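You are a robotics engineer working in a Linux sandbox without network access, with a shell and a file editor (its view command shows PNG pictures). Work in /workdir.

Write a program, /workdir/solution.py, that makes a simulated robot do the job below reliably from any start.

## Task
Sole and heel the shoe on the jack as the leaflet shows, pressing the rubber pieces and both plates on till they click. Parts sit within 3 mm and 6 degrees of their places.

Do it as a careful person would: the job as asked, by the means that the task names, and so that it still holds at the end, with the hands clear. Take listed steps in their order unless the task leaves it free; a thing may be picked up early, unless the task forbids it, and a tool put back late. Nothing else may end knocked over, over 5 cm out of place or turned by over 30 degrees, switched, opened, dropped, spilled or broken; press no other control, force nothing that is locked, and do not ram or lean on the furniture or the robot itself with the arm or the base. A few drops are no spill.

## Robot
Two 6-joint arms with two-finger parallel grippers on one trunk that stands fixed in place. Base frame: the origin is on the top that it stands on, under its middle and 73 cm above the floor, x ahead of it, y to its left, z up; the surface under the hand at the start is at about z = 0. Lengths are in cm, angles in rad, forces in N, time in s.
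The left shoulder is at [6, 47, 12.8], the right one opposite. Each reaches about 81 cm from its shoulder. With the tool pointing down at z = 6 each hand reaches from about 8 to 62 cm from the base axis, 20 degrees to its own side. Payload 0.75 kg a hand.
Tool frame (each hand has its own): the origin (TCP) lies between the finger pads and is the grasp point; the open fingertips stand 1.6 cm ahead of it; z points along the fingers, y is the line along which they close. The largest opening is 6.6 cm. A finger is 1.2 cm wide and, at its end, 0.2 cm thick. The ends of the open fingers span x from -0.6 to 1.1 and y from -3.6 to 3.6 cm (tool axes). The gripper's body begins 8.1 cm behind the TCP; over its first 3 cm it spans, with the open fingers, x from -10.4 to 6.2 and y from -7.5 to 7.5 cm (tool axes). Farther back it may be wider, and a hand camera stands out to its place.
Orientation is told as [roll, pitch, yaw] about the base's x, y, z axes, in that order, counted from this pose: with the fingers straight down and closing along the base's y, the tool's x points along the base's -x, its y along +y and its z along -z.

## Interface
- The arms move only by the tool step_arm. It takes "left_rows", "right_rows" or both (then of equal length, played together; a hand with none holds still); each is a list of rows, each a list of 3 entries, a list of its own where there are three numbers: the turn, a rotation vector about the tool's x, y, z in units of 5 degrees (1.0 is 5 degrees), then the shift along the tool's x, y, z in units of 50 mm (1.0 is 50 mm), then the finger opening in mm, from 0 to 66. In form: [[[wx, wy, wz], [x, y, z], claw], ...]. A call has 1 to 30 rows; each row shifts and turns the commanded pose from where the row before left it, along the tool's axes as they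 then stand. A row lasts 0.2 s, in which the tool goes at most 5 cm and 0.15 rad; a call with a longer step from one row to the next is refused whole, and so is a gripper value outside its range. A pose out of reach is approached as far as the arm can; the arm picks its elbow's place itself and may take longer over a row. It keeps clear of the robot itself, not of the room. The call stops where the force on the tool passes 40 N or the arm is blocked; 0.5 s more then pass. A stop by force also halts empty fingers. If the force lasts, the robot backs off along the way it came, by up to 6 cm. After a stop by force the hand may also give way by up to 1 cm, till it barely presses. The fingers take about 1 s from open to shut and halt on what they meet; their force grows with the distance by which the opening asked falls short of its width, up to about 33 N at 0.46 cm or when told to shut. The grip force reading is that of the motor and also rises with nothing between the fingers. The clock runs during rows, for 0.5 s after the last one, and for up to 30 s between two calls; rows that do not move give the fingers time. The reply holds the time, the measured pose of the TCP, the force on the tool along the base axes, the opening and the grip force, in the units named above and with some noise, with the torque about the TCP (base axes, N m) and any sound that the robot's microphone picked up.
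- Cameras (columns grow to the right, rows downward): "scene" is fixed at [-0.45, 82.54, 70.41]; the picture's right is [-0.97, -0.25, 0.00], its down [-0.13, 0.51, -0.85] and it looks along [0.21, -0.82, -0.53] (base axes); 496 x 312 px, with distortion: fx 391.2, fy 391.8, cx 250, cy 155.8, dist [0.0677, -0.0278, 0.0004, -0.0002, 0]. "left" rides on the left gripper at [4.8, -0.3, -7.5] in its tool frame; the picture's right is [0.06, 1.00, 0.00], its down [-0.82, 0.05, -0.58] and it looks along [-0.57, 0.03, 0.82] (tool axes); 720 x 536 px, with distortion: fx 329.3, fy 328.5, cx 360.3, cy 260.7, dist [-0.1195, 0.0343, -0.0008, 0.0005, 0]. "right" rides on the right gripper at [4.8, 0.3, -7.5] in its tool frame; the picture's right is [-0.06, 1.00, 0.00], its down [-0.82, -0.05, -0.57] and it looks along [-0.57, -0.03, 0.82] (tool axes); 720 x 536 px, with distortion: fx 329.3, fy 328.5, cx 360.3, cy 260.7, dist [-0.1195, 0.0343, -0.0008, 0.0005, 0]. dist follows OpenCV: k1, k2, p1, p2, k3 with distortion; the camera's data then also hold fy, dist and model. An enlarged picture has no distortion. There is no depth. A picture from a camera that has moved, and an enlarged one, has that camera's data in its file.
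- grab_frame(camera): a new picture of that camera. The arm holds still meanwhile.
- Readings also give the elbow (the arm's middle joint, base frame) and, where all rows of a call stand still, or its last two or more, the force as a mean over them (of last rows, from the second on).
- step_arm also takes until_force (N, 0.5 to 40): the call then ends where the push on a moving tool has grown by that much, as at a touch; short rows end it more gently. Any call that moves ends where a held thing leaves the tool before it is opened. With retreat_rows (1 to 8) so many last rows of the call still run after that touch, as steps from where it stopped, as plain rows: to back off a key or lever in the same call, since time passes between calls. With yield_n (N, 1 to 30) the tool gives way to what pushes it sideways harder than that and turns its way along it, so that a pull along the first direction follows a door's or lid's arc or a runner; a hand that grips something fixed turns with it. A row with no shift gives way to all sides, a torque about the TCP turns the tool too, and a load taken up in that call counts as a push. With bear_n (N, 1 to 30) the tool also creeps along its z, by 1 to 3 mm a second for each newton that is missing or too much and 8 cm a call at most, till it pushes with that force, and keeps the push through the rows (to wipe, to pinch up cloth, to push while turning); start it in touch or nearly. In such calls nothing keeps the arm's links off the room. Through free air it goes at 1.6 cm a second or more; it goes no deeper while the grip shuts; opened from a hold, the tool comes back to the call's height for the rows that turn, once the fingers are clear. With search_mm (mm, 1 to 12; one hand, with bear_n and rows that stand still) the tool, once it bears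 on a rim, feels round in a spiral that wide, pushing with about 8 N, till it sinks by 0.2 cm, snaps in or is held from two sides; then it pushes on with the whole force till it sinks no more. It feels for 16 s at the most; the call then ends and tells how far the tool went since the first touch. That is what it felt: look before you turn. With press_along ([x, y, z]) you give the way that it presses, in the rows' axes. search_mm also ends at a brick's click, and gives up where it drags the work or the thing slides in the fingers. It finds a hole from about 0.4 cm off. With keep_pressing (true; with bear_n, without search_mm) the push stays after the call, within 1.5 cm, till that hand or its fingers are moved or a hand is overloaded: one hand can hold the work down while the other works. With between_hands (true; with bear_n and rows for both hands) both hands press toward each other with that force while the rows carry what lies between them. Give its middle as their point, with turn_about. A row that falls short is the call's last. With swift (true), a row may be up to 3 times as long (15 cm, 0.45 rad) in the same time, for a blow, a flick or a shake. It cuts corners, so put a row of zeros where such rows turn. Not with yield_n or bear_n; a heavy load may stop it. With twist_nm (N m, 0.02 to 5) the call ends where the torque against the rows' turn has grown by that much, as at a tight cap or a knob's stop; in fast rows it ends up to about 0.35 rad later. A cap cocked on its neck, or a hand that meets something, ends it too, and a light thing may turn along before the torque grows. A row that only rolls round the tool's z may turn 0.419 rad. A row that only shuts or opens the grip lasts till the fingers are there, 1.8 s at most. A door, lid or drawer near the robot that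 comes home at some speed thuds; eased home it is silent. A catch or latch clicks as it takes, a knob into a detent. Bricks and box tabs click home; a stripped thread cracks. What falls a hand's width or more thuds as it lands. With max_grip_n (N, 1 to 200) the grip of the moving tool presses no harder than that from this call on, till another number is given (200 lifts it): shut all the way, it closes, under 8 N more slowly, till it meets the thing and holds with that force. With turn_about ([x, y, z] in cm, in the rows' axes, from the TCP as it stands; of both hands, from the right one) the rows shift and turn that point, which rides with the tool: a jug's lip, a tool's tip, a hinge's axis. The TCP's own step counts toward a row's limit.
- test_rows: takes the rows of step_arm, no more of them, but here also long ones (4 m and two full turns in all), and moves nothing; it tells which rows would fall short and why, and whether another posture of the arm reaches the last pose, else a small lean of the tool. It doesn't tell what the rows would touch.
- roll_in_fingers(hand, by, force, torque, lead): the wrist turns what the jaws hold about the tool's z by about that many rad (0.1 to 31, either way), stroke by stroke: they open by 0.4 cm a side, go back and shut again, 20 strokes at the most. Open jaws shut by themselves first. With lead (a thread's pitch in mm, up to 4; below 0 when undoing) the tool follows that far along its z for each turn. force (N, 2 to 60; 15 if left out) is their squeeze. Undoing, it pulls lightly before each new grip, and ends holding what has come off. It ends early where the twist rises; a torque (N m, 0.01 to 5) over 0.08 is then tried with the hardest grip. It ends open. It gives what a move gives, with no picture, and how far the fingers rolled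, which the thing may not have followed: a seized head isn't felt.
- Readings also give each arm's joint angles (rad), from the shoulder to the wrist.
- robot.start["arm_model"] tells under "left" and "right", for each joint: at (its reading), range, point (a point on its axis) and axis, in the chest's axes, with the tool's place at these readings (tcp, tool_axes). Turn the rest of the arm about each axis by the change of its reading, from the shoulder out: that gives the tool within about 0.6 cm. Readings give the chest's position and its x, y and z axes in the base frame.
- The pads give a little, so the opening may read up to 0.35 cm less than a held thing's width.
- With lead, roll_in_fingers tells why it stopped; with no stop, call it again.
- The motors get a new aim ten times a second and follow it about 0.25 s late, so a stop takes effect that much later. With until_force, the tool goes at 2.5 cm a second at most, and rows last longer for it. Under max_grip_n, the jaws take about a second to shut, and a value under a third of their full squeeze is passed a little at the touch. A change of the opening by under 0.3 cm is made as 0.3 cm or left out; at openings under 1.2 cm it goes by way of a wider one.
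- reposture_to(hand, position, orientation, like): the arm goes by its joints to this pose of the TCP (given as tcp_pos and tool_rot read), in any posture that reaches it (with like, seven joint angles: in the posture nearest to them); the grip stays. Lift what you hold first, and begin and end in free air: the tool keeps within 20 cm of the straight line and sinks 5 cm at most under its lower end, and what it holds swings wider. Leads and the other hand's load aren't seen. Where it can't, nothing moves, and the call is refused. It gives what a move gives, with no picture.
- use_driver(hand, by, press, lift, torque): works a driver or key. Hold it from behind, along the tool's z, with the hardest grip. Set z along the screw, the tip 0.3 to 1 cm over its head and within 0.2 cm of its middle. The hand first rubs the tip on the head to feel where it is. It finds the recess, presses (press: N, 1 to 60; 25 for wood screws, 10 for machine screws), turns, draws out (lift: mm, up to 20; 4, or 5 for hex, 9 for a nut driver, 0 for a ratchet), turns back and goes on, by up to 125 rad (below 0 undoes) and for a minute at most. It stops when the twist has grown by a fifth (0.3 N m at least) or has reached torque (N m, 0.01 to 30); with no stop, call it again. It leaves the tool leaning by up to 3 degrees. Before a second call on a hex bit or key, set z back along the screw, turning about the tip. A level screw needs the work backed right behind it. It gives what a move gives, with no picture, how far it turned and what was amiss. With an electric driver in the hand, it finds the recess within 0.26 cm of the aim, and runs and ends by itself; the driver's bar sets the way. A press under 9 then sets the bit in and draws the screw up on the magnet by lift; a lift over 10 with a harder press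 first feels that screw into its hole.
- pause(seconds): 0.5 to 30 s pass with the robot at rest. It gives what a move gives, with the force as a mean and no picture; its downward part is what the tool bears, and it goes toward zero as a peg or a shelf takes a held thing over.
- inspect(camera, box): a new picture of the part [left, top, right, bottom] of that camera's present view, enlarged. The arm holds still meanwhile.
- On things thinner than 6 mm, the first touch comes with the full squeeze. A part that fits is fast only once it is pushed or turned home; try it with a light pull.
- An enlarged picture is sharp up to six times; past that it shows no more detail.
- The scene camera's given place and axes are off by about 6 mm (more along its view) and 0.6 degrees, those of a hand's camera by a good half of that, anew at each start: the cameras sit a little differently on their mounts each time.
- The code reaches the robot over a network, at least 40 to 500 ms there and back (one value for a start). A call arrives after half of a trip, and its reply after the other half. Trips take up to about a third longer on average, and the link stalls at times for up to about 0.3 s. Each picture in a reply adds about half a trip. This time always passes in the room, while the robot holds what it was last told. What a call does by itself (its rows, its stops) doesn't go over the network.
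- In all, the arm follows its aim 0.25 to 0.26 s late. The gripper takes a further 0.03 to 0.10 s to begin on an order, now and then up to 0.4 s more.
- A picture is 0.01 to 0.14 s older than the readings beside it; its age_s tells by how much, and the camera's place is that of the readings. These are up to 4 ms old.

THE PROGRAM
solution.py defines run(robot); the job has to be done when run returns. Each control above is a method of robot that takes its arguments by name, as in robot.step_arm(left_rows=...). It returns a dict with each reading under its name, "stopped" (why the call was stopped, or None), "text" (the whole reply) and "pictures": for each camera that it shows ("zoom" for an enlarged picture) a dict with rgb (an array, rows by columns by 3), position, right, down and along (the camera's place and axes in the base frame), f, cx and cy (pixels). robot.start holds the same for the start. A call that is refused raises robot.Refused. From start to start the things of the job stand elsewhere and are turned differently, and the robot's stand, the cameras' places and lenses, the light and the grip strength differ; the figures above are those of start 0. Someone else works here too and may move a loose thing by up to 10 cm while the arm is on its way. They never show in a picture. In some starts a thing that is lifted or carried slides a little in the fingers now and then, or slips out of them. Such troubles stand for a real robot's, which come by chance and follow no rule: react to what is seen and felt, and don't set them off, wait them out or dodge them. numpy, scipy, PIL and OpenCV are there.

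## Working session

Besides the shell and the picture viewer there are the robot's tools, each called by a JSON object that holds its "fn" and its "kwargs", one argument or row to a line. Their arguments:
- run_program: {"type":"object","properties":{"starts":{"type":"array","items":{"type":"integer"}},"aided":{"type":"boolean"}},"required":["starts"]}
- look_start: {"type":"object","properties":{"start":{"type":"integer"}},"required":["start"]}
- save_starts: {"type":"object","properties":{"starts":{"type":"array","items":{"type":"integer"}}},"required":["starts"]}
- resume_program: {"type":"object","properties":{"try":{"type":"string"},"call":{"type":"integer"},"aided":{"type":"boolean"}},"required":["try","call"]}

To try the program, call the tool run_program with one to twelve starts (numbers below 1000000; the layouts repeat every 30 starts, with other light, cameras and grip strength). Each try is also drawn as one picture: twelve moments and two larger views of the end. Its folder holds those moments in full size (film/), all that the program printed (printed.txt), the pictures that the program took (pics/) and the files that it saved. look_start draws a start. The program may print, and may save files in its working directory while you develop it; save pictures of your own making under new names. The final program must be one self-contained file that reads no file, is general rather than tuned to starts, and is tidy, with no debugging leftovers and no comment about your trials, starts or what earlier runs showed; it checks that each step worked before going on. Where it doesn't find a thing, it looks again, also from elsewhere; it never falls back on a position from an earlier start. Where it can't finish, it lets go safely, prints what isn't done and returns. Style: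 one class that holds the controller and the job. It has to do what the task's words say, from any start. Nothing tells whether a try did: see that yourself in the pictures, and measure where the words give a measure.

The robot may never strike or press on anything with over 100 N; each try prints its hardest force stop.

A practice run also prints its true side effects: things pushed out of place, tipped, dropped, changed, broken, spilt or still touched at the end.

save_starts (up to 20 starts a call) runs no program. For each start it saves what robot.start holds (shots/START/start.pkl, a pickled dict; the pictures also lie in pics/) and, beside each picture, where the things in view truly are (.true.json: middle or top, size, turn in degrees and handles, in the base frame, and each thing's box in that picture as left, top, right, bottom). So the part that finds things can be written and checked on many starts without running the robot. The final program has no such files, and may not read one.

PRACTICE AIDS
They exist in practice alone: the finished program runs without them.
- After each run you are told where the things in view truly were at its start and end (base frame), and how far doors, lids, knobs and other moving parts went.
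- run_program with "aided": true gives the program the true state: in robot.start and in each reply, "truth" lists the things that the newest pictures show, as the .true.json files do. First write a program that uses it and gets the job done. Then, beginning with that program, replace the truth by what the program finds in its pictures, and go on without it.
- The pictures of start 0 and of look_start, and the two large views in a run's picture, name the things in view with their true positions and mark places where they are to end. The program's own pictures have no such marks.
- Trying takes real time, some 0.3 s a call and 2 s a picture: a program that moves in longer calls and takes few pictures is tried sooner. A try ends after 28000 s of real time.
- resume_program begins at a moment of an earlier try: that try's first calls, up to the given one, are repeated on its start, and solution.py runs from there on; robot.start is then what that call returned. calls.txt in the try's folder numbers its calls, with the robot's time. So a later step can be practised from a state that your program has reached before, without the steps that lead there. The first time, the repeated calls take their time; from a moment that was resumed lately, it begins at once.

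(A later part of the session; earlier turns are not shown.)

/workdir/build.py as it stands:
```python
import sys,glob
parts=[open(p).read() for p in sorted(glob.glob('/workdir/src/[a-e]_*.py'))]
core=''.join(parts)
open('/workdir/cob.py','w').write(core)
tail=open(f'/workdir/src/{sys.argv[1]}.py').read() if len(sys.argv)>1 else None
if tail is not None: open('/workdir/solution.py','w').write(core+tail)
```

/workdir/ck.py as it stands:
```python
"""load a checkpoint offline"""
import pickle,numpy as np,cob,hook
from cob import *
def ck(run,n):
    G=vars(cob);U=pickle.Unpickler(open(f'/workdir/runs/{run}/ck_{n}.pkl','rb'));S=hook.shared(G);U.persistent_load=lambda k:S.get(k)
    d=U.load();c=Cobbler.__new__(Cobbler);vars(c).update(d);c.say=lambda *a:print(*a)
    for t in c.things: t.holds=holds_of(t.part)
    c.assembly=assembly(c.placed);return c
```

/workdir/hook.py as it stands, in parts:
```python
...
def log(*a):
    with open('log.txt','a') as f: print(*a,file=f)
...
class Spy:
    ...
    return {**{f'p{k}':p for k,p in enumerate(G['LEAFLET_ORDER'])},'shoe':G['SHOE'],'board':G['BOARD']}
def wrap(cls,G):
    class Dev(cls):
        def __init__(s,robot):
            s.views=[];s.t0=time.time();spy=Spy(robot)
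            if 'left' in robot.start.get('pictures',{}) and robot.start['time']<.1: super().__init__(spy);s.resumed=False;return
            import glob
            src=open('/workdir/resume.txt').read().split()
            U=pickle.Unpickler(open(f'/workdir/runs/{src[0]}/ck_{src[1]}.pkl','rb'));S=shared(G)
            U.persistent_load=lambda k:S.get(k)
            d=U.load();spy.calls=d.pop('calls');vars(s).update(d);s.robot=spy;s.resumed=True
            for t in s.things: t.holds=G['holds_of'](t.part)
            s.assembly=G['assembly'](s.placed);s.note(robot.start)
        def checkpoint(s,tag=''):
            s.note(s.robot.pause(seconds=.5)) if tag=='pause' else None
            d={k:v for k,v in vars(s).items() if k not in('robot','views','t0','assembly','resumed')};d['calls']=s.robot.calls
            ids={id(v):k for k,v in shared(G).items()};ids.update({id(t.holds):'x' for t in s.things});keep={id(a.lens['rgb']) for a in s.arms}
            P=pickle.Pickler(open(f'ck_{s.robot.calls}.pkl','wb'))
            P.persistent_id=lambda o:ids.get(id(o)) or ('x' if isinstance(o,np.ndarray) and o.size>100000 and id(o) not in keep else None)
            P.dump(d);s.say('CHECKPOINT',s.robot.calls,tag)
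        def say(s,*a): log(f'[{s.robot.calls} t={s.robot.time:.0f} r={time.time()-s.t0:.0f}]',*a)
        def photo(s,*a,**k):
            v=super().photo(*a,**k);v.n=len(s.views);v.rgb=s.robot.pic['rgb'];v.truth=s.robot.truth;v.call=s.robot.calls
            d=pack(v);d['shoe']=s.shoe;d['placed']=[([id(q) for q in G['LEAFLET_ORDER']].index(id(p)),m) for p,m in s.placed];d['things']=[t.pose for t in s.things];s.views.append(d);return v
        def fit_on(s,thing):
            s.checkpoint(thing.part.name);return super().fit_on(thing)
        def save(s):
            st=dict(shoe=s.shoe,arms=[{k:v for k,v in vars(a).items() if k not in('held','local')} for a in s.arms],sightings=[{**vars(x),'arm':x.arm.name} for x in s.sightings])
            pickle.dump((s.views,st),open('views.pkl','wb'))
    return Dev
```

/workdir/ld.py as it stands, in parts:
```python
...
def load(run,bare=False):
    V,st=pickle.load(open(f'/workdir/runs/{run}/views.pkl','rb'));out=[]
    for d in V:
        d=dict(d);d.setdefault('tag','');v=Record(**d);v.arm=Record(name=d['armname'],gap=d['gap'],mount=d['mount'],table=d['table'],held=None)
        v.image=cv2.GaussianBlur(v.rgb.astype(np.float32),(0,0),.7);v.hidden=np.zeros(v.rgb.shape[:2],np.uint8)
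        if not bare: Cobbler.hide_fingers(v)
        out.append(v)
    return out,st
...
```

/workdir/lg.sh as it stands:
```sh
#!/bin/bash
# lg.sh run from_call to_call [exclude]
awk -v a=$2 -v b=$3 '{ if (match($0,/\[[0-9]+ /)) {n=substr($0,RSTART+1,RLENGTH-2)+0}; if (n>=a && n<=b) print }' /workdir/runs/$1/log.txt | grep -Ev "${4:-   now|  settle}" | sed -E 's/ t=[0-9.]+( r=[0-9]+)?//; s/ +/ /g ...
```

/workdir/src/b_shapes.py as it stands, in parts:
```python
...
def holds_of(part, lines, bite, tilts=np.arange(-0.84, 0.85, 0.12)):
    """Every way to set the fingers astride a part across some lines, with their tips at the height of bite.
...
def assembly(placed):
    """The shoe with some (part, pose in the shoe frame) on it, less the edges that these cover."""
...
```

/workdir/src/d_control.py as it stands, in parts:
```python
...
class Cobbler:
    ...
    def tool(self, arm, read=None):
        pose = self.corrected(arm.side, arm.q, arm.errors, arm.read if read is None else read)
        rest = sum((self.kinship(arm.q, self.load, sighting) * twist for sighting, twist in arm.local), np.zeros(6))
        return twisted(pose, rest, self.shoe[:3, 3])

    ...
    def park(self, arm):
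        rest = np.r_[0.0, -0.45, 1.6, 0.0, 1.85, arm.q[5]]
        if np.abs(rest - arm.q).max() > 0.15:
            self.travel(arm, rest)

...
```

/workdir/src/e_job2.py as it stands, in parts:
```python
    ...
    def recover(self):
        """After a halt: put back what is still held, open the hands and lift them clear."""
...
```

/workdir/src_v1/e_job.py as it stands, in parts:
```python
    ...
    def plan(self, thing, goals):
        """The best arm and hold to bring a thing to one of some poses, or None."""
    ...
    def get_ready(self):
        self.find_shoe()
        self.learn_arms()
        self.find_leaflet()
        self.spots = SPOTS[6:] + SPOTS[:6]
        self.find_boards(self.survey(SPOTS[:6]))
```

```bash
            short = self.tool(arm)[2, 3] - goal[2, 3]
            self.say("      lower", twist_between(self.tool(arm), goal, goal[:3, 3]), arm.force)
            if not 0.1 < short < 0.35:
                break
            arm.trim = trim + [[0, 0.003, 0, 0, 0, 0], [0] * 6]
        arm.trim = trim
        return short

''')
s=open('src/e_job.py').read()
head=s[:s.index('    def forget(')]
open('src/e_job.py','w').write(head)
E
cat > src/e_job2.py <<'E'
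    def forget(self, thing):
        """A thing is not, or no longer, where it was thought to be."""
        self.hints = [hint for hint in self.hints if hint.part.name != thing.part.name
                      or norm(hint.pose[:2, 3] - thing.pose[:2, 3]) > 2.5]
        thing.last, thing.pose, thing.view = thing.pose, None, None

    def look_at(self, target, distance, aslant=0.0):
        """Bring the camera of whichever hand gets there to look at a point; gives that arm, or None."""
        for arm in self.arms if target[1] > 0 else self.arms[::-1]:
            if self.go_look(arm, target, distance, None, aslant):
                return arm
        return None

    def seek_on_shoe(self, thing):
        """Look whether a thing that was lost over the shoe lies on it."""
        part, seat = thing.part, self.shoe @ self.seat_of(thing.part)
        arm = self.look_at(seat[:3, 3], 14 + part.size, 0.25)
        if arm is not None:
            view = self.photo(arm, carry(seat, part.rim + 5 * unit(part.rim * [1, 1, 0])))
            guesses = [(seat, 1.5), (shift(z=1.0) @ seat, 5.0), (shift(*thing.last[:2, 3] - seat[:2, 3], 2.2) @ seat, 5.0)]
            best = max((recognise(view, part, guess, half) for guess, half in guesses), key=lambda result: result.merit)
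            self.say("on shoe", view.n, "merit %.2f colour %.2f" % (best.merit, best.colour), (inv(seat) @ best.pose)[:3, 3])
            if best.merit > 0.55 and best.colour > 0.25 and best.pose[2, 3] > seat[2, 3] - 2:
                absorb(thing, view, best)

    def seek(self, thing):
        """Look for a thing until there is a hint of it: first about where it last was, then all over."""
        if thing.pose is not None:
            return
        spots = SPOTS[6:] + SPOTS[:6]
        if thing.last is not None:
            x, y, z = thing.last[:3, 3]
            if z > SEAT_HEIGHT - 2 and gaps(self.furniture["shoe"], np.array([[x, y, SEAT_HEIGHT]]))[0] < 4:
                self.seek_on_shoe(thing)
                x, y, _ = carry(self.shoe, carry(inv(self.shoe), (x, y, 0)) * [1, 0, 0])
                near = [carry(shift(x, y) @ turn(z=turn_of(self.shoe)[2]), (0, side, 0))[:2] for side in (12, -11)]
            else:
                near = [(x, y)]
            spots = near + sorted(spots, key=lambda spot: norm(np.subtract(spot, (x, y))))
        for spot in spots:
            if thing.pose is not None:
                return
            self.survey([spot])
        if thing.pose is None:
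            raise Missing(f"the {thing.part.name} was not found")

    def examine(self, arm, thing, half):
        """Measure a loose thing from where the hand is; false if it is not seen there."""
        part = thing.part
        around = carry(thing.pose, part.rim + half * unit(part.rim * [1, 1, 0]))
        view = self.photo(arm, around) if thing.pose[2, 3] > SEAT_HEIGHT - 3 else self.table_view(arm, around)
        result = recognise(view, part, thing.pose, half)
        self.say("examine", view.n, part.name, "merit %.2f sup %.2f seen %.2f" % (result.merit, result.support, result.seen), result.pose[:3, 3], "slant %.1f" % np.degrees(slant(result.pose)))
        if result.merit > 0.45:
            absorb(thing, view, result)
            thing.support = result.support
        return result.merit > 0.45

    # ------------------------------------------------------------------------ planning how to hold a thing

    def seat_of(self, part):
        """A part's place in the shoe frame; one with pegs follows the part that has the holes for them."""
        for base, pose in self.placed[::-1]:
            if part.pegs and under(base, pose, [part.seat[:3, 3]])[0]:
                return pose @ inv(base.seat) @ part.seat
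        return part.seat

    def efforts(self, holds, pose, blocks=None, among=True, inertia=0.0):
        """What each hold of a part at this pose costs each arm; infinite where it cannot be had.

        Given blocks, the room for the hand counts too, and only the holds marked in among are looked at.
        inertia is the cost of moving the joints there.
        """
        tools = pose @ holds.tool
        costs = []
        for arm in self.arms:
            q, above = self.joints_for(arm, tools), self.joints_for(arm, shift(z=3) @ tools)
            possible = in_range(q, 0.08) & in_range(above, 0.06) & (tools[:, 2, 2] < -0.55)
            costs.append(np.where(possible, strain(above) + inertia * norm(above - arm.q, axis=1), np.inf))
        costs = np.where(among, costs, np.inf)
        for side, k in np.argwhere(np.isfinite(costs)) if blocks else ():
            arm, opening = self.arms[side], min(holds.width[k] + 1.0, OPEN)
            sunk = max(-gaps([TABLE] + self.furniture["boards"][:2], tools[None, k, :3, 3])[0], 0)
            room = min(self.clearance(arm, self.joints_for(arm, tool), blocks, opening, slack=0.8)
                       for tool in (shift(z=0.45 + sunk) @ tools[k], tools[k] @ shift(z=-4)))
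            costs[side, k] += 2 * max(1.2 - room, 0) if room > 0.85 else np.inf
        return costs

    def waysides(self, thing, blocks):
        """Places to put a thing down: its pose when let go, its pose at rest, and whether it is dragged there.

        A thing that lies on its side or face is let go at such a slant that it falls the right way up.
        """
        part = thing.part
        body = np.vstack([part.rim[::4], part.inner])
        hindrance = min(gaps(blocks, carry(shift(z=0.6) @ thing.pose, body)).min(), 0.0)
        for distance, way in itertools.product((2.5, 5), np.arange(8) * np.pi / 4):
            pose = shift(distance * np.cos(way), distance * np.sin(way)) @ thing.pose
            if part is OUTSOLE and gaps(blocks, carry(shift(z=0.6) @ pose, body)).min() >= hindrance:
                yield pose, pose, True
        slants = [np.eye(4)]
        if min(slant(thing.pose @ twin) for twin in part.twins) > 1.1:
            slants = [turn(*sign * np.array(axis)) for axis in ((0.95, 0), (1.3, 0), (0, 1.3)) for sign in (1, -1)]
        lowered = [shift(z=part.pegs - carry(lie, part.rim)[:, 2].min()) @ lie for lie in [part.lies[0]] + [
            lean @ part.lies[0] for lean in slants]]
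        others = [entry for entry in blocks if entry is not TABLE]
        for x, y, yaw in itertools.product(range(13, 48, 4), range(-40, 41, 4), np.arange(12) * np.pi / 6):
            place = shift(x, y) @ turn(z=yaw)
            points = carry(place @ lowered[0], body)
            if points[:, 0].min() > 7 and gaps(others, points).min() > 1.2 + 2 * (len(slants) > 1):
                for lie, twin in itertools.product(lowered[1:], part.twins[:2]):
                    yield place @ lie @ twin, place @ lowered[0], False

    def plan(self, thing, aside=False):
        """The best arm and hold to bring a thing to its seat, or else to a place on the way; None if there is none.

        With aside, the thing is only to be got out of the way.
        """
        part, holds = thing.part, thing.holds
        blocks = [TABLE] + self.standing(thing)
        start = holds.cost + self.efforts(holds, thing.pose, blocks, holds.up @ thing.pose[2, :3] > 0.55, 0.04)
        if np.isinf(start).all():
            return None
        seats = [self.seat_of(part) @ twin for twin in part.twins]
        ends = np.array([self.efforts(holds, self.shoe @ seat, blocks, holds.firm & (holds.up @ seat[2, :3] > 0.9))
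                         for seat in seats])

        def choice(costs, **more):
            side, k = np.unravel_index(costs.argmin(), costs.shape)
            return Record(arm=self.arms[side], tool=holds.tool[k], width=holds.width[k], up=holds.up[k], cost=costs.min(), **more)

        best = min((choice(start + end, seat=seat) for seat, end in zip(seats, ends)), key=lambda plan: plan.cost)
        best.cost = np.inf if aside else best.cost
        onward = holds.cost + ends.min(axis=0)

        def by_way_of(release, rest, dragged, blocks=None):
            first = start + self.efforts(holds, release, blocks, np.isfinite(start) & (holds.firm | dragged))
            second = onward + self.efforts(holds, rest, blocks, np.isfinite(onward) & (holds.up @ rest[2, :3] > 0.55))
            return choice(0.5 * first + second.min() + DETOUR + 0.005 * norm(rest[:3, 3] - thing.pose[:3, 3]),
                          seat=None, goal=release, dragged=dragged)

        if best.cost > DETOUR + 0.3:
            ways = [way for way in self.waysides(thing, blocks) if not aside or norm(way[1][:3, 3] - thing.pose[:3, 3]) > 12]
            for least, k in sorted((by_way_of(*way).cost, k) for k, way in enumerate(ways))[:150]:
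                if least > best.cost - 0.1:
                    break
                best = min(best, by_way_of(*ways[k], blocks), key=lambda plan: plan.cost)
        return best if np.isfinite(best.cost) else None

    # ------------------------------------------------------------------------ taking a thing

    def approach(self, thing, aside):
        """Hover over a thing and measure it from two sides; gives the plan to take it, or None."""
        plan = self.plan(thing, aside)
        if plan is None:
            arm = self.look_at(thing.pose[:3, 3], 14 + thing.part.size, 0.3)
            if arm is not None and self.examine(arm, thing, 2.5):
                plan = self.plan(thing, aside)
            elif not self.neighbours(thing):
                self.forget(thing)
                raise Halt(f"the {thing.part.name} is not where it was")
        for _ in range(3):
            if plan is None:
                break
            arm, before = plan.arm, thing.pose @ plan.tool
            self.say("plan", thing.part.name, arm.name, "cost %.2f" % plan.cost, "tilt %.0f" % np.degrees(np.arccos(-(plan.up @ plan.tool[:3, 2]))), plan.tool[:3, 3], "w %.2f" % plan.width, "" if plan.seat is not None else ("via", plan.goal[:3, 3], plan.dragged))
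            self.park(self.other(arm))
            arm.opening = OPEN
            blocks, seen = self.blocks(arm), 0
            for side in (2.2, -2.2):
                for share, back in ((1, 5), (1, 8), (0, 5), (0, 8)):
                    q = self.joints_for(arm, before @ shift(0, side * share, -back))
                    if in_range(q) and self.clearance(arm, q, blocks, OPEN) > 1.0:
                        self.travel(arm, q)
                        seen += self.examine(arm, thing, 1.0 if seen else 2.5)
                        break
            if not seen:
                self.forget(thing)
                raise Halt(f"the {thing.part.name} is not where it was")
            plan = self.plan(thing, aside)
            if plan is not None and plan.arm is arm and norm(turn_of(inv(before) @ thing.pose @ plan.tool)) < 0.6:
                break
        return plan

    def neighbours(self, thing):
        """The loose things that lie on or against this one, the nearest first."""
        rim = carry(thing.pose, thing.part.rim[::3])
        shares = [(under(other.part, other.pose, rim, 1.0).mean(), other) for other in self.things
                  if other is not thing and other.pose is not None and not other.done]
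        return [other for share, other in sorted(shares, key=lambda entry: -entry[0]) if share > 0.1]

    def pick(self, thing, plan):
        arm, part = plan.arm, thing.part

        def over(height):
            return thing.pose @ shift(*height * plan.up) @ plan.tool

        arm.opening = min(plan.width + 1.0, OPEN)
        self.travel(arm, self.joints_for(arm, over(part.thick + 1.0)))
        before = thing.pose
        if not self.examine(arm, thing, 1.0) or departure(part, thing.pose, before) > 1.5:
            raise Halt(f"the {part.name} has moved")
        thing.pose = min((thing.pose @ twin for twin in part.twins), key=lambda pose: norm(pose - before))
        pivot = over(0)[:3, 3]
        self.settle(arm, over(part.thick + 0.4), pivot, [0.015] * 3 + [0.08, 0.08, 0.3])
        short = self.lower(arm, over(0), True)
        if short < -0.12:
            self.settle(arm, over(0), pivot, [0.03] * 3 + [0.12, 0.12, 0.07], 3)
        tool = self.tool(arm)
        self.say("at part", twist_between(tool, over(0), pivot), arm.force)
        if short < part.thick - part.bite:
            self.grip(arm, 0.0)
        self.say("gripped", arm.gap, plan.width, twist_between(self.tool(arm), tool, pivot), arm.force)
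        if arm.opening > 0 or not max(plan.width - 0.5, 0.1) < arm.gap < plan.width + 0.35:
            thing.view = None
            raise Halt(f"the fingers missed the {part.name}")
        # The closing fingers centre the part and set its sides along their pads.
        pinch = inv(tool) @ thing.pose @ plan.tool
        pinch = shift(pinch[0, 3], 0, pinch[2, 3]) @ turn(y=turn_of(pinch)[1])
        arm.held = Record(thing=thing, part=part, pose=pinch @ inv(plan.tool), width=arm.gap, origin=self.tool(arm))
        self.forget(thing)
        self.load += 1
        lift = 1.0 if plan.seat is None and plan.dragged else 3.3
        self.glide(arm, shift(*lift * unit(thing.last[:3, :3] @ plan.up + [0, 0, 1])) @ self.tool(arm))

    def put_down(self, arm, tool, dragged=False):
        """Set the held thing on the table, with the tool at this pose, and let go of it."""
        if dragged:
            self.glide(arm, shift(z=1.0) @ tool)
        else:
            self.travel(arm, self.joints_for(arm, shift(z=2.5) @ tool))
        self.lower(arm, shift(z=0.1) @ tool)
        self.let_go(arm)

    def let_go(self, arm):
        opening = arm.held.width + 0.65
        thing = self.lose(arm)
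        thing.pose = thing.last
        self.grip(arm, opening)
        self.glide(arm, shift(z=1.5) @ self.tool(arm), 1.5)
        arm.opening = OPEN
        self.glide(arm, shift(z=2.5) @ self.tool(arm), 2.0)

    # ------------------------------------------------------------------------ setting it on the shoe

    def check_hold(self, view):
        """Measure how the held part sits in the fingers, where it may have slid or drooped."""
        arm, held = view.arm, view.arm.held
        own = Record(**{**vars(view), "pose": arm.mount})
        best = judge(own, held.part, held.pose, [0.008, 0.08, 0.03, 0.15, 0.03, 0.04], 0.15)
        if best.support < 0.78:
            spread = [0.02, 0.2, 0.05, 0.5, 0.05, 0.15]
            guesses = [turn(y=sign * droop) @ held.pose for droop in (0.0, 0.12, 0.3, 0.5, 0.7) for sign in (1, -1)]
            fits = [judge(own, held.part, guess, spread, 0.5) for guess in guesses[1:]]
            other = polish(own, held.part, max(fits, key=lambda result: result.merit), spread)
            best = other if other.support > best.support + 0.05 else best
        self.say("hold", view.n, "sup %.2f seen %.2f" % (best.support, best.seen), twist_between(held.pose, best.pose, np.zeros(3)))
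        if best.support < 0.5:
            raise Halt(f"the {held.part.name} cannot be made out in the fingers")
        held.pose = best.pose

    def check_shoe(self, view):
        """Measure the shoe with what is on it; false if too little of it is seen."""
        result = fit(view, self.assembly, self.shoe, [0.015] * 3 + [0.3] * 3, 0.35)
        result = fit(view, self.assembly, result.pose, [0.015] * 3 + [0.3] * 3, 0.12)
        self.say("shoe", view.n, "sup %.2f seen %.2f" % (result.support, result.seen), twist_between(self.shoe, result.pose, view.tool[:3, 3]))
        if result.support > 0.55 and result.seen > 0.15:
            self.sight_shoe(view, result, result.pose)
            return True
        return False

    def take_aim(self, arm, seat):
        """Measure both the held part and its place in one picture; false if the place is not seen."""
        part = arm.held.part
        place = carry(self.shoe @ seat, part.rim + 2.0 * unit(part.rim * [1, 1, 0]))
        view = self.photo(arm, np.vstack([place, carry(self.tool(arm) @ arm.held.pose, part.rim)]))
        self.check_hold(view)
        hide_part(view, part, view.tool @ arm.held.pose)
        return self.check_shoe(view)

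    def lookouts(self, arm, seat, height):
        """Postures near the seat, the best first, in which the held part leaves its place in sight."""
        blocks, found = self.blocks(arm), []
        points, _, weight = edges(self.assembly, seat[:3, 3] + [0, 0, 12], 300.0)
        weight = weight * np.exp(-np.square(norm(points - seat[:3, 3], axis=1) / (2 + arm.held.part.size)))
        for x, y, z in itertools.product((-6, -3, 0, 3, 6), (-7, -3.5, 0, 3.5, 7), (0, 3)):
            tool = self.shoe @ shift(x, y, height + z) @ seat @ inv(arm.held.pose)
            q = self.joints_for(arm, tool)
            if in_range(q, 0.03):
                seen = in_sight(self.imagine(arm, tool), carry(self.shoe, points)) @ weight / weight.sum()
                found.append((0.035 * norm([x, y, z]) - seen, q))
        return (q for _, q in sorted(found, key=lambda entry: entry[0])
                if self.clearance(arm, q, blocks, held=arm.held) > 1.0)

    def over(self, arm, seat, height):
        """The tool's pose that brings the held part so high over a seat."""
        tool = self.shoe @ shift(z=height) @ seat @ inv(arm.held.pose)
        if not in_range(self.joints_for(arm, tool), -0.03):
            raise Halt(f"the {arm.held.part.name} cannot be brought to its place as it is held")
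        return tool

    def hover(self, arm, seat, height):
        """Bring the held part over a seat, and measure both again until the part has stopped sliding."""
        for _ in range(3):
            self.glide(arm, self.over(arm, seat, height), rest=1)
            before = arm.held.pose
            self.take_aim(arm, seat)
            if departure(arm.held.part, arm.held.pose, before) < 0.4:
                return

    def drop_in(self, arm, seat):
        """Hold a part just over its hollow, true to a fraction of a millimetre."""
        part = arm.held.part
        self.hover(arm, seat, part.thick + 0.5)
        tips = carry(seat @ inv(arm.held.pose), [(-0.5, 0, 0), (0.5, 0, 0)])
        height = 0.1 + max(part.thick, (rise(tips[:, 0]) - tips[:, 2]).max())
        miss = self.settle(arm, self.over(arm, seat, height), carry(self.shoe, seat[:3, 3]),
                           [0.02, 0.02, 0.04 / part.size, 0.035, 0.035, 0.08])
        self.say("drop", height, miss)

    def thread(self, arm, seat):
        """Lower the held part onto its pins, or its pegs into their holes, trying a little aside where they miss."""
        part = arm.held.part
        entry, places = part.entries[0]
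        places = np.c_[places, np.full(2, seat[2, 3] + part.height(places[0][0] - seat[0, 3]))]
        pivot = carry(self.shoe, places.mean(axis=0) + [0, 0, entry])
        tolerance = [0.02, 0.02, 0.004 if part is OUTSOLE else 0.02, 0.05, 0.05, 0.15]
        for aside in ASIDES:
            trial = shift(*aside) @ seat
            self.hover(arm, trial, entry + 0.4)
            miss = self.settle(arm, self.over(arm, trial, entry + 0.25), pivot, tolerance, 6)
            self.lower(arm, self.over(arm, trial, max(entry - 0.7, -0.08)))
            self.take_aim(arm, seat)
            motion = inv(self.shoe) @ self.tool(arm) @ arm.held.pose @ inv(seat)
            left = carry(motion, places) - places
            self.say("thread", aside, "miss %.1f entry %.2f" % (miss, entry), left.ravel())
            if left[:, 2].max() < entry - min(0.5 * entry, 0.35):
                break
        else:
            raise Halt(f"the {part.name} did not go onto its pins")
        if entry > 0.7:
            guided = shift(*left.mean(axis=0)[:2]) @ seat
            if part is OUTSOLE:
                self.hover(arm, guided, 1.4)
                self.settle(arm, self.over(arm, guided, 1.3), pivot, [0.02, 0.01, 0.003, 0.1, 0.1, 0.2], 4)
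            self.lower(arm, self.over(arm, guided, 0.1))
        self.relax(arm)

    def place(self, arm, seat):
        """Set the held part in its seat and let go of it."""
        part = arm.held.part
        entry = part.thick if part.sunk else part.entries[0][0]
        for q in itertools.islice(self.lookouts(arm, seat, entry + 1.8), 4):
            self.travel(arm, q)
            if self.take_aim(arm, seat):
                break
        else:
            raise Halt("the shoe was not seen")
        self.glide(arm, self.over(arm, seat, entry + 1.5), 2.5)
        if part.sunk:
            self.drop_in(arm, seat)
        else:
            self.thread(arm, seat)
        self.let_go(arm)

    # ------------------------------------------------------------------------ making it sit

    def astray(self, thing):
        """How far a thing is from its seat."""
        return departure(thing.part, thing.pose, self.shoe @ self.seat_of(thing.part))

    def inspect_seat(self, arm, thing):
        """Measure how a part lies at its seat, against the shoe in the same picture."""
        part, seat = thing.part, self.shoe @ self.seat_of(thing.part)
        view = self.photo(arm, carry(seat, part.rim + 2.5 * unit(part.rim * [1, 1, 0])))
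        spread = [0.02] * 3 + [0.25, 0.25, 0.1]
        shape = Record(**{**vars(part), "thick": 0.0}) if part.sunk else part
        top = shift(z=part.thick - shape.thick)
        result = polish(view, shape, judge(view, shape, seat @ top, spread, 0.3), spread)
        self.say("seat", view.n, part.name, "sup %.2f merit %.2f colour %.2f" % (result.support, result.merit, result.colour))
        if result.support < 0.55 or result.colour < 0.15:
            self.forget(thing)
            raise Halt(f"the {part.name} is not in its seat")
        found = inv(view.tool) @ result.pose @ inv(top)
        hide_part(view, part, view.tool @ found)
        self.check_shoe(view)
        thing.pose, thing.view = view.tool @ found, None
        self.say("   lies", twist_between(self.shoe @ self.seat_of(part), thing.pose, seat[:3, 3]), "astray %.2f" % self.astray(thing))

    def poise(self, thing, touches):
        """Bring the best placed hand over a part in its seat, and look at the part from there.

        touches are sets of holds that correspond one by one. Gives the arm and, for each set,
        the tool's pose in the shoe frame.
        """
        seat = self.seat_of(thing.part)
        blocks = [TABLE] + self.standing(thing)
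        costs = sum(holds.cost + self.efforts(holds, self.shoe @ seat, blocks, holds.up[:, 2] > 0.8, 0.15) for holds in touches)
        side, k = np.unravel_index(costs.argmin(), costs.shape)
        if np.isinf(costs.min()):
            raise Halt(f"the {thing.part.name} cannot be reached in its seat")
        arm, tools = self.arms[side], [seat @ holds.tool[k] for holds in touches]
        self.say("poise", arm.name, "cost %.2f" % costs.min(), tools[0][:3, 2])
        self.park(self.other(arm))
        arm.opening = OPEN
        self.travel(arm, self.joints_for(arm, self.shoe @ shift(z=3.0) @ tools[0]))
        self.inspect_seat(arm, thing)
        return arm, tools

    def comb(self, thing):
        """Shut the fingers gently just over a seated part's face, which pushes home an edge that stands proud.

        Where they catch the part by both sides, they ease it toward its middle. True once they pass freely.
        """
        part = thing.part
        touches = [holds_of(part, [line], part.thick + 0.14, np.arange(-0.48, 0.5, 0.12)) for line in part.combs]
        arm, tools = self.poise(thing, touches)
        opening, free = min(touches[0].width[0] + 1.6, OPEN), 0
        for tool in itertools.islice(itertools.cycle(tools), 8):
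            arm.opening = opening
            self.glide(arm, self.shoe @ shift(z=0.9) @ tool, 1.5, rest=1)
            self.glide(arm, self.shoe @ shift(z=0.1) @ tool, rest=1)
            miss = self.settle(arm, self.shoe @ tool, carry(self.shoe, tool[:3, 3]), [0.012, 0.04, 0.03, 0.1, 0.1, 0.05], 5)
            self.grip(arm, 0.0, max_grip_n=5)
            free = free + 1 if arm.gap < 0.5 else 0
            self.say("comb", "miss %.1f gap" % miss, arm.gap, twist_between(self.shoe @ tool, self.tool(arm), carry(self.shoe, tool[:3, 3])))
            if not free and part.sunk:
                inward = 0.25 * np.sign(part.seat[0, 3] - tool[0, 3])
                self.glide(arm, self.shoe @ shift(inward, 0, part.slope(tool[0, 3] - part.seat[0, 3]) * inward) @ tool,
                           sway=SWAY, rest=1, learn=False)
            self.grip(arm, opening if not free else arm.gap + 1.0, max_grip_n=200)
            self.glide(arm, shift(z=0.9) @ self.tool(arm), 1.5)
            if free == len(tools):
                break
        arm.opening = OPEN
        self.glide(arm, shift(z=2.2) @ self.tool(arm), 2.0)
        self.inspect_seat(arm, thing)
        return free == len(tools)

    def press(self, thing):
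        """Press a part down with the shut fingertips, harder step by step; true if it clicks."""
        part = thing.part
        holds = holds_of(part, [(*part.press, k * np.pi / 4) for k in range(4)], part.thick, (-0.24, -0.12, 0, 0.12, 0.24))
        holds.tool[:, :2, 3] = part.press - part.seat[:2, 3]
        holds.cost, holds.width = 3 * (1 + holds.tool[:, 2, 2]), 0 * holds.width
        arm, (tool,) = self.poise(thing, [holds])
        tool = self.shoe @ tool
        self.grip(arm, 0.0)
        self.glide(arm, shift(z=0.9) @ tool, rest=1)
        self.settle(arm, shift(z=0.8) @ tool, tool[:3, 3], [0.03] * 3 + [0.12, 0.12, 0.3])
        for depth in np.arange(0.0, 3.1, 0.3):
            moved = self.glide(arm, shift(z=-depth) @ tool, 0.4, learn=False)
            self.say("press", depth, twist_between(tool, self.tool(arm), tool[:3, 3]), arm.force)
            if "click" in self.sounds or not moved:
                break
        self.glide(arm, shift(z=3.0) @ tool, 2.0)
        self.grip(arm, OPEN)
        self.inspect_seat(arm, thing)
        return "click" in self.sounds

    def make_fast(self, arm, thing):
        """Finish a part that lies at its seat; true if it then sits as it should."""
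        part = thing.part
        if part.combs:
            return self.comb(thing) and self.astray(thing) < 0.6
        if part.press:
            return self.press(thing)
        self.inspect_seat(arm or self.look_at(thing.pose[:3, 3], 16, 0.4), thing)
        return self.astray(thing) < 0.35

    # ------------------------------------------------------------------------ the job

    def move(self, thing, aside=False):
        """Bring a thing one stage on: to its seat, to where it can be better taken, or out of the way.

        Where another thing lies on it, that one is moved instead. Gives the arm that did it.
        """
        plan = self.approach(thing, aside)
        if not aside and (plan is None or thing.support < 0.72) and thing.pose[2, 3] < SEAT_HEIGHT - 3:
            for other in self.neighbours(thing):
                return self.move(other, True)
        if plan is None:
            raise Halt(f"there is no hold on the {thing.part.name}")
        self.pick(thing, plan)
        if plan.seat is None:
            self.put_down(plan.arm, plan.goal @ plan.tool, plan.dragged)
        else:
            self.place(plan.arm, plan.seat)
        return plan.arm

    def recover(self):
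        """After a halt: put back what is still held, open the hands and lift them clear."""
        for arm in self.arms:
            try:
                if arm.held is not None:
                    self.glide(arm, shift(z=3) @ self.tool(arm))
                    self.put_down(arm, arm.held.origin)
            except Halt as why:
                self.say("recover", why)
                if arm.held is not None:
                    self.lose(arm)
            try:
                if self.clearance(arm, arm.q, self.blocks(arm)) < 2.5:
                    self.grip(arm, arm.gap + 1.0 if arm.opening == 0 else arm.opening, max_grip_n=200)
                    self.glide(arm, shift(z=3) @ self.tool(arm))
                self.grip(arm, OPEN, max_grip_n=200)
            except Halt as why:
                self.say("recover", why)

    def fit_on(self, thing):
        """Bring a thing to its seat and make it sit, going again from wherever a mishap leaves it."""
        part, unseated, trouble = thing.part, False, None
        self.sounds = ""
        for _ in range(14):
            try:
                self.seek(thing)
                arm = None
                if unseated or self.astray(thing) > 1.2:
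                    arm, unseated = self.move(thing), False
                if self.astray(thing) <= 1.2:
                    if self.make_fast(arm, thing):
                        break
                    unseated = not part.sunk
                    raise Halt(f"the {part.name} does not sit")
            except Halt as why:
                self.say("HALT", why)
                trouble = why
                self.recover()
                if isinstance(why, Missing):
                    self.uncover(why)
        else:
            raise Halt(str(trouble))
        seat = self.seat_of(part)
        thing.done, thing.pose = True, self.shoe @ seat
        self.placed.append((part, seat))
        self.assembly = assembly(self.placed)

    def uncover(self, why):
        """Only the outsole is large enough to hide a thing; move it once, or else give up."""
        outsole = self.things[LEAFLET_ORDER.index(OUTSOLE)]
        if outsole.done or outsole.pose is None or self.uncovered:
            raise why
        self.uncovered = True
        self.move(outsole, True)

    def get_ready(self):
        self.find_shoe()
        self.learn_arms()
        self.find_leaflet()
        self.find_boards(self.survey(SPOTS[:6]))

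    def work(self):
        try:
            self.get_ready()
            for thing in self.things:
                self.fit_on(thing)
        except Halt as why:
            left = ", ".join(thing.part.name for thing in self.things if not thing.done)
            print(f"Stopped because {why}. Not fitted: {left}.")
        else:
            print("All parts are on the shoe, and the rubber pieces and plates have clicked.")
        self.recover()
        for arm in self.arms:
            try:
                self.park(arm)
            except Halt as why:
                print(f"Not parked: {why}.")
E
python - <<'E'
def sub(path,old,new,count=1):
    s=open(path).read();assert s.count(old)>=1,(path,old);open(path,'w').write(s.replace(old,new,count))
D='/workdir/src/d_control.py'
sub(D,'''    """A move or a step could not be made."""
''','''    """A move or a step could not be made."""


class Missing(Halt):
    """A thing is nowhere to be seen."""
''')
sub(D,'SWAY = 0.008\n','''SWAY = 0.008
DETOUR = 1.2
ASIDES = [(0, 0), (0, 0), (0.1, 0), (0, 0.1), (-0.1, 0), (0, -0.1), (0.14, 0.14), (-0.14, 0.14), (-0.14, -0.14), (0.14, -0.14)]
''')
sub(D,'        self.sounds = ""\n','        self.sounds = ""\n        self.uncovered = False\n')
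sub(D,'''        if abs(arm.opening - arm.gap) > 0.1:
''','''        if abs(arm.opening - arm.gap) > 0.1 or options:
''')
E='/workdir/src/e_job.py'
sub(E,'''        for board in boards[:2]:
            self.furniture["boards"].append(block(board, (-14, -9, 0), (14, 9, BOARD.thick)))
''','''        self.furniture["boards"] = [block(board, (-14, -9, 0), (14, 9, BOARD.thick)) for board in boards[:2]]
        for board in boards[:2]:
''')
sub(E,'boards, self.furniture["boards"] = [], []','boards = []')
sub(E,'''                self.furniture["boards"] += [block(ways[np.argmax(merits)], (a, b, 0), (c, d, top))
                                             for a, b, c, d, top in SOLE_POSTS]''','''                self.furniture["posts"] += [block(ways[np.argmax(merits)], (a, b, 0), (c, d, top))
                                            for a, b, c, d, top in SOLE_POSTS]''')
sub(D,'''(75, 12, 27))]}''','''(75, 12, 27))], "boards": [], "posts": []}''')
sub('/workdir/src/e_job2.py','self.furniture["boards"][:2]','self.furniture["boards"]')
E
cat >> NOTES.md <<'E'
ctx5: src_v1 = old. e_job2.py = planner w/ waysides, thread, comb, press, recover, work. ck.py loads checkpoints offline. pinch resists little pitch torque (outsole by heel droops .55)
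E
cat src/x_first.py; cat tplan.py
```

```text
import sys; sys.path.insert(0,'/workdir')
import hook,traceback
def run(robot):
    c=hook.wrap(Cobbler,globals())(robot)
    try:
        if not c.resumed: c.get_ready()
        for t in c.things:
            if not t.done: c.fit_on(t)
        c.checkpoint('end')
    except Exception: hook.log(traceback.format_exc());print('failed')
    finally: c.save()
"""offline planner check with true layouts"""
from ld import *
import json,time,sys
class R:
    def __init__(s,k): s.start=pickle.load(open(f'shots/{k}/start.pkl','rb'))
def truth(k):
    T={}
    for f in glob.glob(f'shots/{k}/pics/*.true.json'):
        d=json.load(open(f))
        for t in (d if isinstance(d,list) else d.get('things',d)): T[(t['name'],tuple(t['centre']))]=t
    return list(T.values())
def world(k):
    c=Cobbler(R(k));c.say=lambda *a:None;T=truth(k);c.furniture['boards']=[]
    for t in T:
        pose=shift(*t['centre'])@turn(z=np.radians(t['yaw']))
        if t['name']=='lasted shoe': c.shoe=shift(*t['centre'][:2],13.35)@turn(z=np.radians(t['yaw']));c.furniture['shoe']=c.shoe_blocks()
        elif t['name']=='leaflet': c.furniture['leaflet']=[block(shift(z=-t['centre'][2])@pose@LEAFLET_FACE,(-21.5,-14.5,-10),(21.5,14.5,.5))]
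        elif 'board' in t['name']:
            b=shift(z=-t['centre'][2])@pose;c.furniture['boards'].append(block(b,(-14,-9,0),(14,9,.8)))
            if 'sole' in t['name']: c.furniture['boards']+=[block(b,(a,b_,0),(c_,d,top)) for a,b_,c_,d,top in SOLE_POSTS]
        else:
            th=[x for x in c.things if x.part.name==t['name'] and x.pose is None]
            if th:
                p=th[0].part;th[0].pose=pose@(p.lies[0] if p in (None,) or p is SHANK or p is OUTSOLE else np.eye(4))@shift(z=.385 if p is OUTSOLE else -(p.thick-p.pegs)/2)
                if p is SHANK: th[0].pose=shift(z=max(0,.2-th[0].pose[2,3]))@th[0].pose
    return c
if __name__=='__main__':
  for k in map(int,sys.argv[1:]) if len(sys.argv)>1 else range(30):
    c=world(k);L=[];t0=time.time()
    for th in c.things:
        p=th.part
        if th.pose is None: L.append('?');continue
        pl=c.plan(th,[c.shoe@p.seat@tw for tw in p.twins])
        L.append(p.name.split()[-2][:3]+':'+('NONE' if pl is None else '%s%+.0f(%.1f)'%(pl.arm.name[0],np.degrees(np.arccos(min(1,-(pl.hold.up@pl.hold.tool[:3,2])))),pl.cost)))
        th.pose=c.shoe@p.seat
    print(k,c.shoe[:2,3],' '.join(L),'%.0fs'%(time.time()-t0),flush=True)
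```

```bash
cd /workdir && python - <<'E'
def sub(path,old,new,count=1):
    s=open(path).read();assert s.count(old)>=1,(path,old);open(path,'w').write(s.replace(old,new,count))
sub('hook.py',"for t in s.things: t.holds=G['holds_of'](t.part)","patch(s,G)")
sub('hook.py',"def wrap(cls,G):",'''def patch(s,G):
    for t in s.things:
        t.holds=G['holds_of'](t.part,t.part.grips,t.part.bite)
        for k,v in dict(last=None,support=0.).items(): vars(t).setdefault(k,v)
    vars(s).setdefault('uncovered',False)
    if 'posts' not in s.furniture:
        B=s.furniture['boards'];s.furniture['boards']=[b for b in B if b[1][0]>10];s.furniture['posts']=[b for b in B if b[1][0]<10]
def wrap(cls,G):''')
sub('ck.py',"for t in c.things: t.holds=holds_of(t.part)","hook.patch(c,G)")
sub('ld.py',"d.setdefault('tag','');","d.setdefault('tag','');d.setdefault('shade',1.);")
sub('tplan.py',"c.furniture['boards']+=[","c.furniture['posts']+=[")
s=open('tplan.py').read();i=s.index("        pl=c.plan(")
open('tplan.py','w').write(s[:i]+'''        txt=''
        for leg in range(3):
            pl=c.plan(th)
            txt+='NONE' if pl is None else '%s%.0f(%.1f)'%(pl.arm.name[0],np.degrees(np.arccos(min(1,-(pl.up@pl.tool[:3,2])))),pl.cost)
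            if pl is None or pl.seat is not None: break
            th.pose=pl.goal;txt+='>%s%.0f,%.0f>'%('D'*pl.dragged,*pl.goal[:2,3])
        L.append(p.name.split()[-2][:3]+':'+txt)
        th.pose=c.shoe@p.seat;th.done=True
    print(k,c.shoe[:2,3],' '.join(L),'%.0fs'%(time.time()-t0),flush=True)
''')
E
python build.py x_first && (python tplan.py 0 1 2 3 4 5 > /tmp/a.txt 2>&1 & python tplan.py 10 13 16 18 20 25 > /tmp/b.txt 2>&1; wait; cat /tmp/a.txt /tmp/b.txt)
```

```text
0 [27.5 -6. ] ste:l0(0.7) cor:l34(1.2) lea:l7(1.6)>D11,14>l7(0.2) hee:r7(0.2) hee:r14(0.2) hee:r14(0.2) hee:r14(0.2) hee:r7(1.2) hee:r34(1.2) gri:l34(0.8) toe:r0(0.6) 8s
1 [27.5  4. ] ste:l0(0.7) cor:l14(0.7) lea:l0(0.1) hee:r28(0.7) hee:r34(0.7) hee:r34(0.7) hee:r28(0.8) hee:r0(1.4)>13,-8>l0(0.1) hee:r7(1.4)>17,-4>l7(0.1) gri:l14(0.2) toe:r0(0.6) 12s
2 [27.5 -6. ] ste:l7(1.2) cor:l34(1.2) lea:l0(0.1) hee:r7(0.2) hee:r14(0.2) hee:r14(0.2) hee:r14(0.2) hee:r14(0.2) hee:r0(1.5)>13,-8>l7(0.1) gri:l34(0.8) toe:r0(0.6) 6s
3 [27.5  4. ] ste:l0(0.7) cor:l14(0.7) lea:l0(0.1) hee:r28(0.7) hee:r34(0.7) hee:r34(0.7) hee:r28(0.8) hee:r7(1.4)>17,-4>l0(0.1) hee:r7(1.4)>17,-4>l7(0.1) gri:l14(0.2) toe:r0(0.6) 9s
4 [22.5  9. ] ste:l0(0.7) cor:l0(0.6) lea:l41(1.0) hee:l34(0.9) hee:r34(1.0) hee:r34(1.2) hee:r14(1.6)>33,0>l7(0.2) hee:r0(1.8)>37,4>l7(0.1) hee:r0(1.6)>13,-8>l0(0.3) gri:l0(0.1) toe:r0(0.6) 26s
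5 [27.5  4. ] ste:l28(1.0) cor:l14(0.7) lea:l0(0.1) hee:r28(0.7) hee:r34(0.7) hee:r34(0.7) hee:r28(0.8) hee:r7(1.4)>17,-4>l0(0.1) hee:r7(1.5)>17,-4>l7(0.1) gri:l14(0.2) toe:r0(0.6) 12s
10 [22.5  9. ] ste:l0(0.6) cor:l0(0.6) lea:l0(0.1) hee:l21(0.5) hee:r34(0.9) hee:r41(0.9) hee:r41(0.9) hee:r41(0.9) hee:r7(1.4)>37,0>l7(0.1) gri:l0(0.1) toe:r0(0.6) 12s
13 [22.5  9. ] ste:l0(0.6) cor:l0(0.6) lea:l0(0.1) hee:r34(0.9) hee:l34(0.6) hee:r41(0.9) hee:r7(1.5)>33,0>l0(0.1) hee:r14(1.5)>37,0>l7(0.1) hee:r0(1.5)>13,-8>l0(0.3) gri:l0(0.1) toe:r0(0.6) 24s
16 [22.5  9. ] ste:l0(0.7) cor:l0(0.6) lea:l0(0.0) hee:l28(0.5) hee:l34(0.9) hee:r41(0.9) hee:l48(1.5) hee:r7(1.8)>37,-4>l7(0.2) hee:r0(1.6)>37,0>l7(0.1) ? toe:r0(0.1) 27s
18 [27.5 -1. ] ste:l0(0.6) cor:l28(0.9) lea:l14(0.1) hee:r21(0.3) hee:r21(0.3) hee:r21(0.3) hee:r21(0.4) hee:r21(0.4) hee:r7(1.5)>17,-4>l7(0.1) gri:l28(0.5) toe:r0(0.6) 6s
20 [27.5  4. ] ste:l0(0.7) cor:l14(0.7) lea:l0(0.0) hee:r28(0.7) hee:r34(0.7) hee:r34(0.7) hee:r34(0.7) hee:r34(0.7) hee:r7(1.4)>17,-4>l7(0.1) gri:l14(0.2) toe:r0(0.6) 7s
25 [22.5  9. ] ste:l0(0.7) cor:l0(0.6) lea:l0(0.1) hee:l14(0.5) hee:l21(1.2) hee:r34(1.0) hee:l41(1.0) hee:r7(1.6)>37,-4>l7(0.2) hee:r0(1.6)>37,0>l7(0.1) gri:l0(0.1) toe:r0(0.6) 19s
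```

```bash
cd /workdir && python - <<'E'
def sub(path,old,new,count=1):
    s=open(path).read();assert s.count(old)>=1,(path,old);open(path,'w').write(s.replace(old,new,count))
sub('hook.py',"src=open('/workdir/resume.txt').read().split()","tag=os.getcwd().split('_start')[1].split('_')[0];src=[l.split() for l in open('/workdir/resume.txt') if l.split()[0].split('_start')[1].split('_')[0]==tag][-1];s.extra=' '.join(src[2:])")
sub('hook.py',"('robot','views','t0','assembly','resumed')","('robot','views','t0','assembly','resumed','extra')")
E
cat > src/x_first.py <<'E'


import sys; sys.path.insert(0,'/workdir')
import hook,traceback
def run(robot):
    c=hook.wrap(Cobbler,globals())(robot);c.upto=11
    try:
        if not c.resumed: c.get_ready()
        else: c.upto=11;exec(c.extra)
        for t in c.things[:c.upto]:
            if not t.done: c.fit_on(t)
        c.checkpoint('end')
        c.recover();[c.park(a) for a in c.arms]
        print('finished')
    except Exception: hook.log(traceback.format_exc());print('failed',[t.part.name for t in c.things if not t.done][:1])
    finally: c.save()
E
python build.py x_first
cat > resume.txt <<'E'
020_start0 134 c.things[1].done=False;c.placed.pop();c.assembly=assembly(c.placed);c.upto=3
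020_start2 211
E
```

```text
(no output)
```

{"fn": "resume_program", "kwargs": {
  "try": "020_start0",
  "call": 134
}}

```text
start 0: the program ran to its end; ended at 726 s after 323 calls; force stops 0; side effects: none; picture: runs/021_start0/film.png
truly, at the start (base frame, cm): steel shank middle [40.0, 4.9, 0.3], turned -137.0 degrees; cork filler middle [28.2, 26.1, 2.0], turned -73.0 degrees; leather outsole middle [12.9, 15.5, 1.2], turned 155.0 degrees; brown heel lift middle [25.0, -25.0, 2.1], turned -101.0 degrees; tan heel lift middle [34.2, -26.8, 2.1], turned -101.0 degrees; brown heel lift middle [32.4, -35.8, 2.1], turned -101.0 degrees; tan heel lift middle [23.2, -34.0, 2.1], turned -101.0 degrees; rubber heel piece middle [21.4, -43.0, 2.1], turned -101.0 degrees; brass heel plate middle [31.1, -42.3, 1.8], turned -101.0 degrees; steel toe plate middle [30.1, -47.9, 2.0], turned -101.0 degrees; rubber grip pad middle [30.9, 17.3, 1.8], turned -73.0 degrees; lasted shoe middle [27.5, -6.0, 10.3], turned -90.0 degrees; heel parts board middle [27.7, -35.1, 0.9], turned -101.0 degrees; leaflet middle [57.0, -24.6, 13.3], turned -93.0 degrees; sole parts board middle [22.0, 25.8, 1.8], turned -73.0 degrees
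truly, at the end (base frame, cm): steel shank middle [27.8, -4.1, 14.0], turned -94.0 degrees; cork filler middle [27.5, -11.9, 14.8], turned 90.0 degrees; leather outsole middle [13.4, 13.3, 1.2], turned 151.0 degrees; brown heel lift middle [25.0, -25.0, 2.1], turned -101.0 degrees; tan heel lift middle [34.2, -26.8, 2.1], turned -101.0 degrees; brown heel lift middle [32.4, -35.8, 2.1], turned -101.0 degrees; tan heel lift middle [23.2, -34.0, 2.1], turned -101.0 degrees; rubber heel piece middle [21.4, -43.0, 2.1], turned -101.0 degrees; brass heel plate middle [31.1, -42.3, 1.8], turned -101.0 degrees; steel toe plate middle [30.1, -47.9, 2.0], turned -101.0 degrees; rubber grip pad middle [30.8, 17.2, 1.8], turned -73.0 degrees; sole parts board middle [21.9, 25.6, 1.8], turned -73.0 degrees; lasted shoe middle [27.5, -6.0, 10.3], turned -90.0 degrees; heel parts board middle [27.7, -35.1, 0.9], turned -101.0 degrees
failed ['leather outsole']
```

```bash
cd /workdir && ./lg.sh 021_start0 134 215 "   now|  settle| lower "; grep -c HALT runs/021_start0/log.txt; grep HALT runs/021_start0/log.txt | cut -c1-100
```

```text
[134] CHECKPOINT 134 cork filler
[134] poise right cost .31 [ . . -1.]
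[136] seat 0 cork filler sup .82 merit .78 colour .87
[136] shoe 0 sup .86 seen .29 [ .002 .004 .001 .003 .004 -.002]
[136] lies [-.032 .038 .003 -.058 -.251 .633] astray .82
[144] comb miss .9 gap .04 [-.006 .021 -.007 .211 -.024 -.001]
[151] comb miss .8 gap .06 [-.002 .005 -.003 .113 .024 .118]
[155] seat 1 cork filler sup .97 merit .93 colour .86
[155] shoe 1 sup .94 seen .26 [ .002 . -. .024 -.03 -.005]
[155] lies [ .004 .001 .001 .043 .033 -.118] astray .14
[155] CHECKPOINT 155 leather outsole
[155] plan leather outsole left cost 1.80 tilt 7 [-7.352 .009 -1.425] w 6.09 ('via', array([12.754, 13.242, 1.479]), True)
[158] examine 2 leather outsole merit .64 sup .95 seen .41 [12.74 15.706 1.563] slant 8.5
[160] examine 3 leather outsole merit .60 sup .95 seen .43 [12.765 15.703 1.605] slant 8.4
[162] examine 4 leather outsole merit .60 sup .97 seen .43 [12.761 15.718 1.6 ] slant 8.5
[165] at part [ .005 .008 .008 -.13 .111 -.126] [ .3 -3.9 7.5]
[166] gripped 6.04 6.088 [-.003 -.003 -.008 .014 -.076 .139] [ .3 -.7 8.5]
[172] plan leather outsole left cost .43 tilt 0 [-3.633 .284 -1.181] w 5.60 
[175] examine 5 leather outsole merit .75 sup .84 seen .72 [14.38 13.961 1.639] slant 8.4
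[177] examine 6 leather outsole merit .77 sup .83 seen .74 [14.375 13.975 1.625] slant 8.4
[179] examine 7 leather outsole merit .83 sup .91 seen .73 [14.411 13.98 1.646] slant 8.4
[181] at part [-.002 .004 .003 -.116 -.033 -.025] [ 2. -2.5 4.4]
[182] gripped 5.55 5.604 [ .001 -.004 -.002 -.003 -.04 .05 ] [ 4.4 -6. 10.8]
[183] HALT the left arm has no free way
[193] plan leather outsole left cost .08 tilt 0 [-3.633 .284 -1.181] w 5.60 
[195] examine 8 leather outsole merit .78 sup .85 seen .73 [14.474 13.869 1.649] slant 8.5
[197] examine 9 leather outsole merit .78 sup .83 seen .76 [14.495 13.891 1.621] slant 8.4
[199] examine 10 leather outsole merit .83 sup .91 seen .73 [14.519 13.869 1.647] slant 8.4
[201] at part [ .002 .002 -.002 -.055 -.055 -.068] [ 2. -2.9 5. ]
[202] gripped 5.55 5.604 [-. . . .05 -.001 .02 ] [ .3 -.1 5.4]
[203] HALT the left arm has no free way
[213] plan leather outsole left cost .09 tilt 0 [-3.633 .284 -1.181] w 5.60 
[215] examine 11 leather outsole merit .76 sup .84 seen .73 [14.395 13.836 1.643] slant 8.5
13
[183 t=345 r=123] HALT the left arm has no free way
[203 t=373 r=159] HALT the left arm has no free way
[227 t=406 r=204] HALT the left arm has no free way
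[249 t=437 r=247] HALT the left arm has no free way
[270 t=466 r=286] HALT the left arm has no free way
[293 t=498 r=328] HALT the left arm has no free way
[311 t=524 r=363] HALT the left arm has no free way
[338 t=562 r=405] HALT the left arm has no free way
[361 t=593 r=446] HALT the left arm has no free way
[382 t=622 r=486] HALT the left arm has no free way
[403 t=651 r=530] HALT the left arm has no free way
[423 t=678 r=570] HALT the left arm has no free way
[447 t=712 r=617] HALT the left arm has no free way
```

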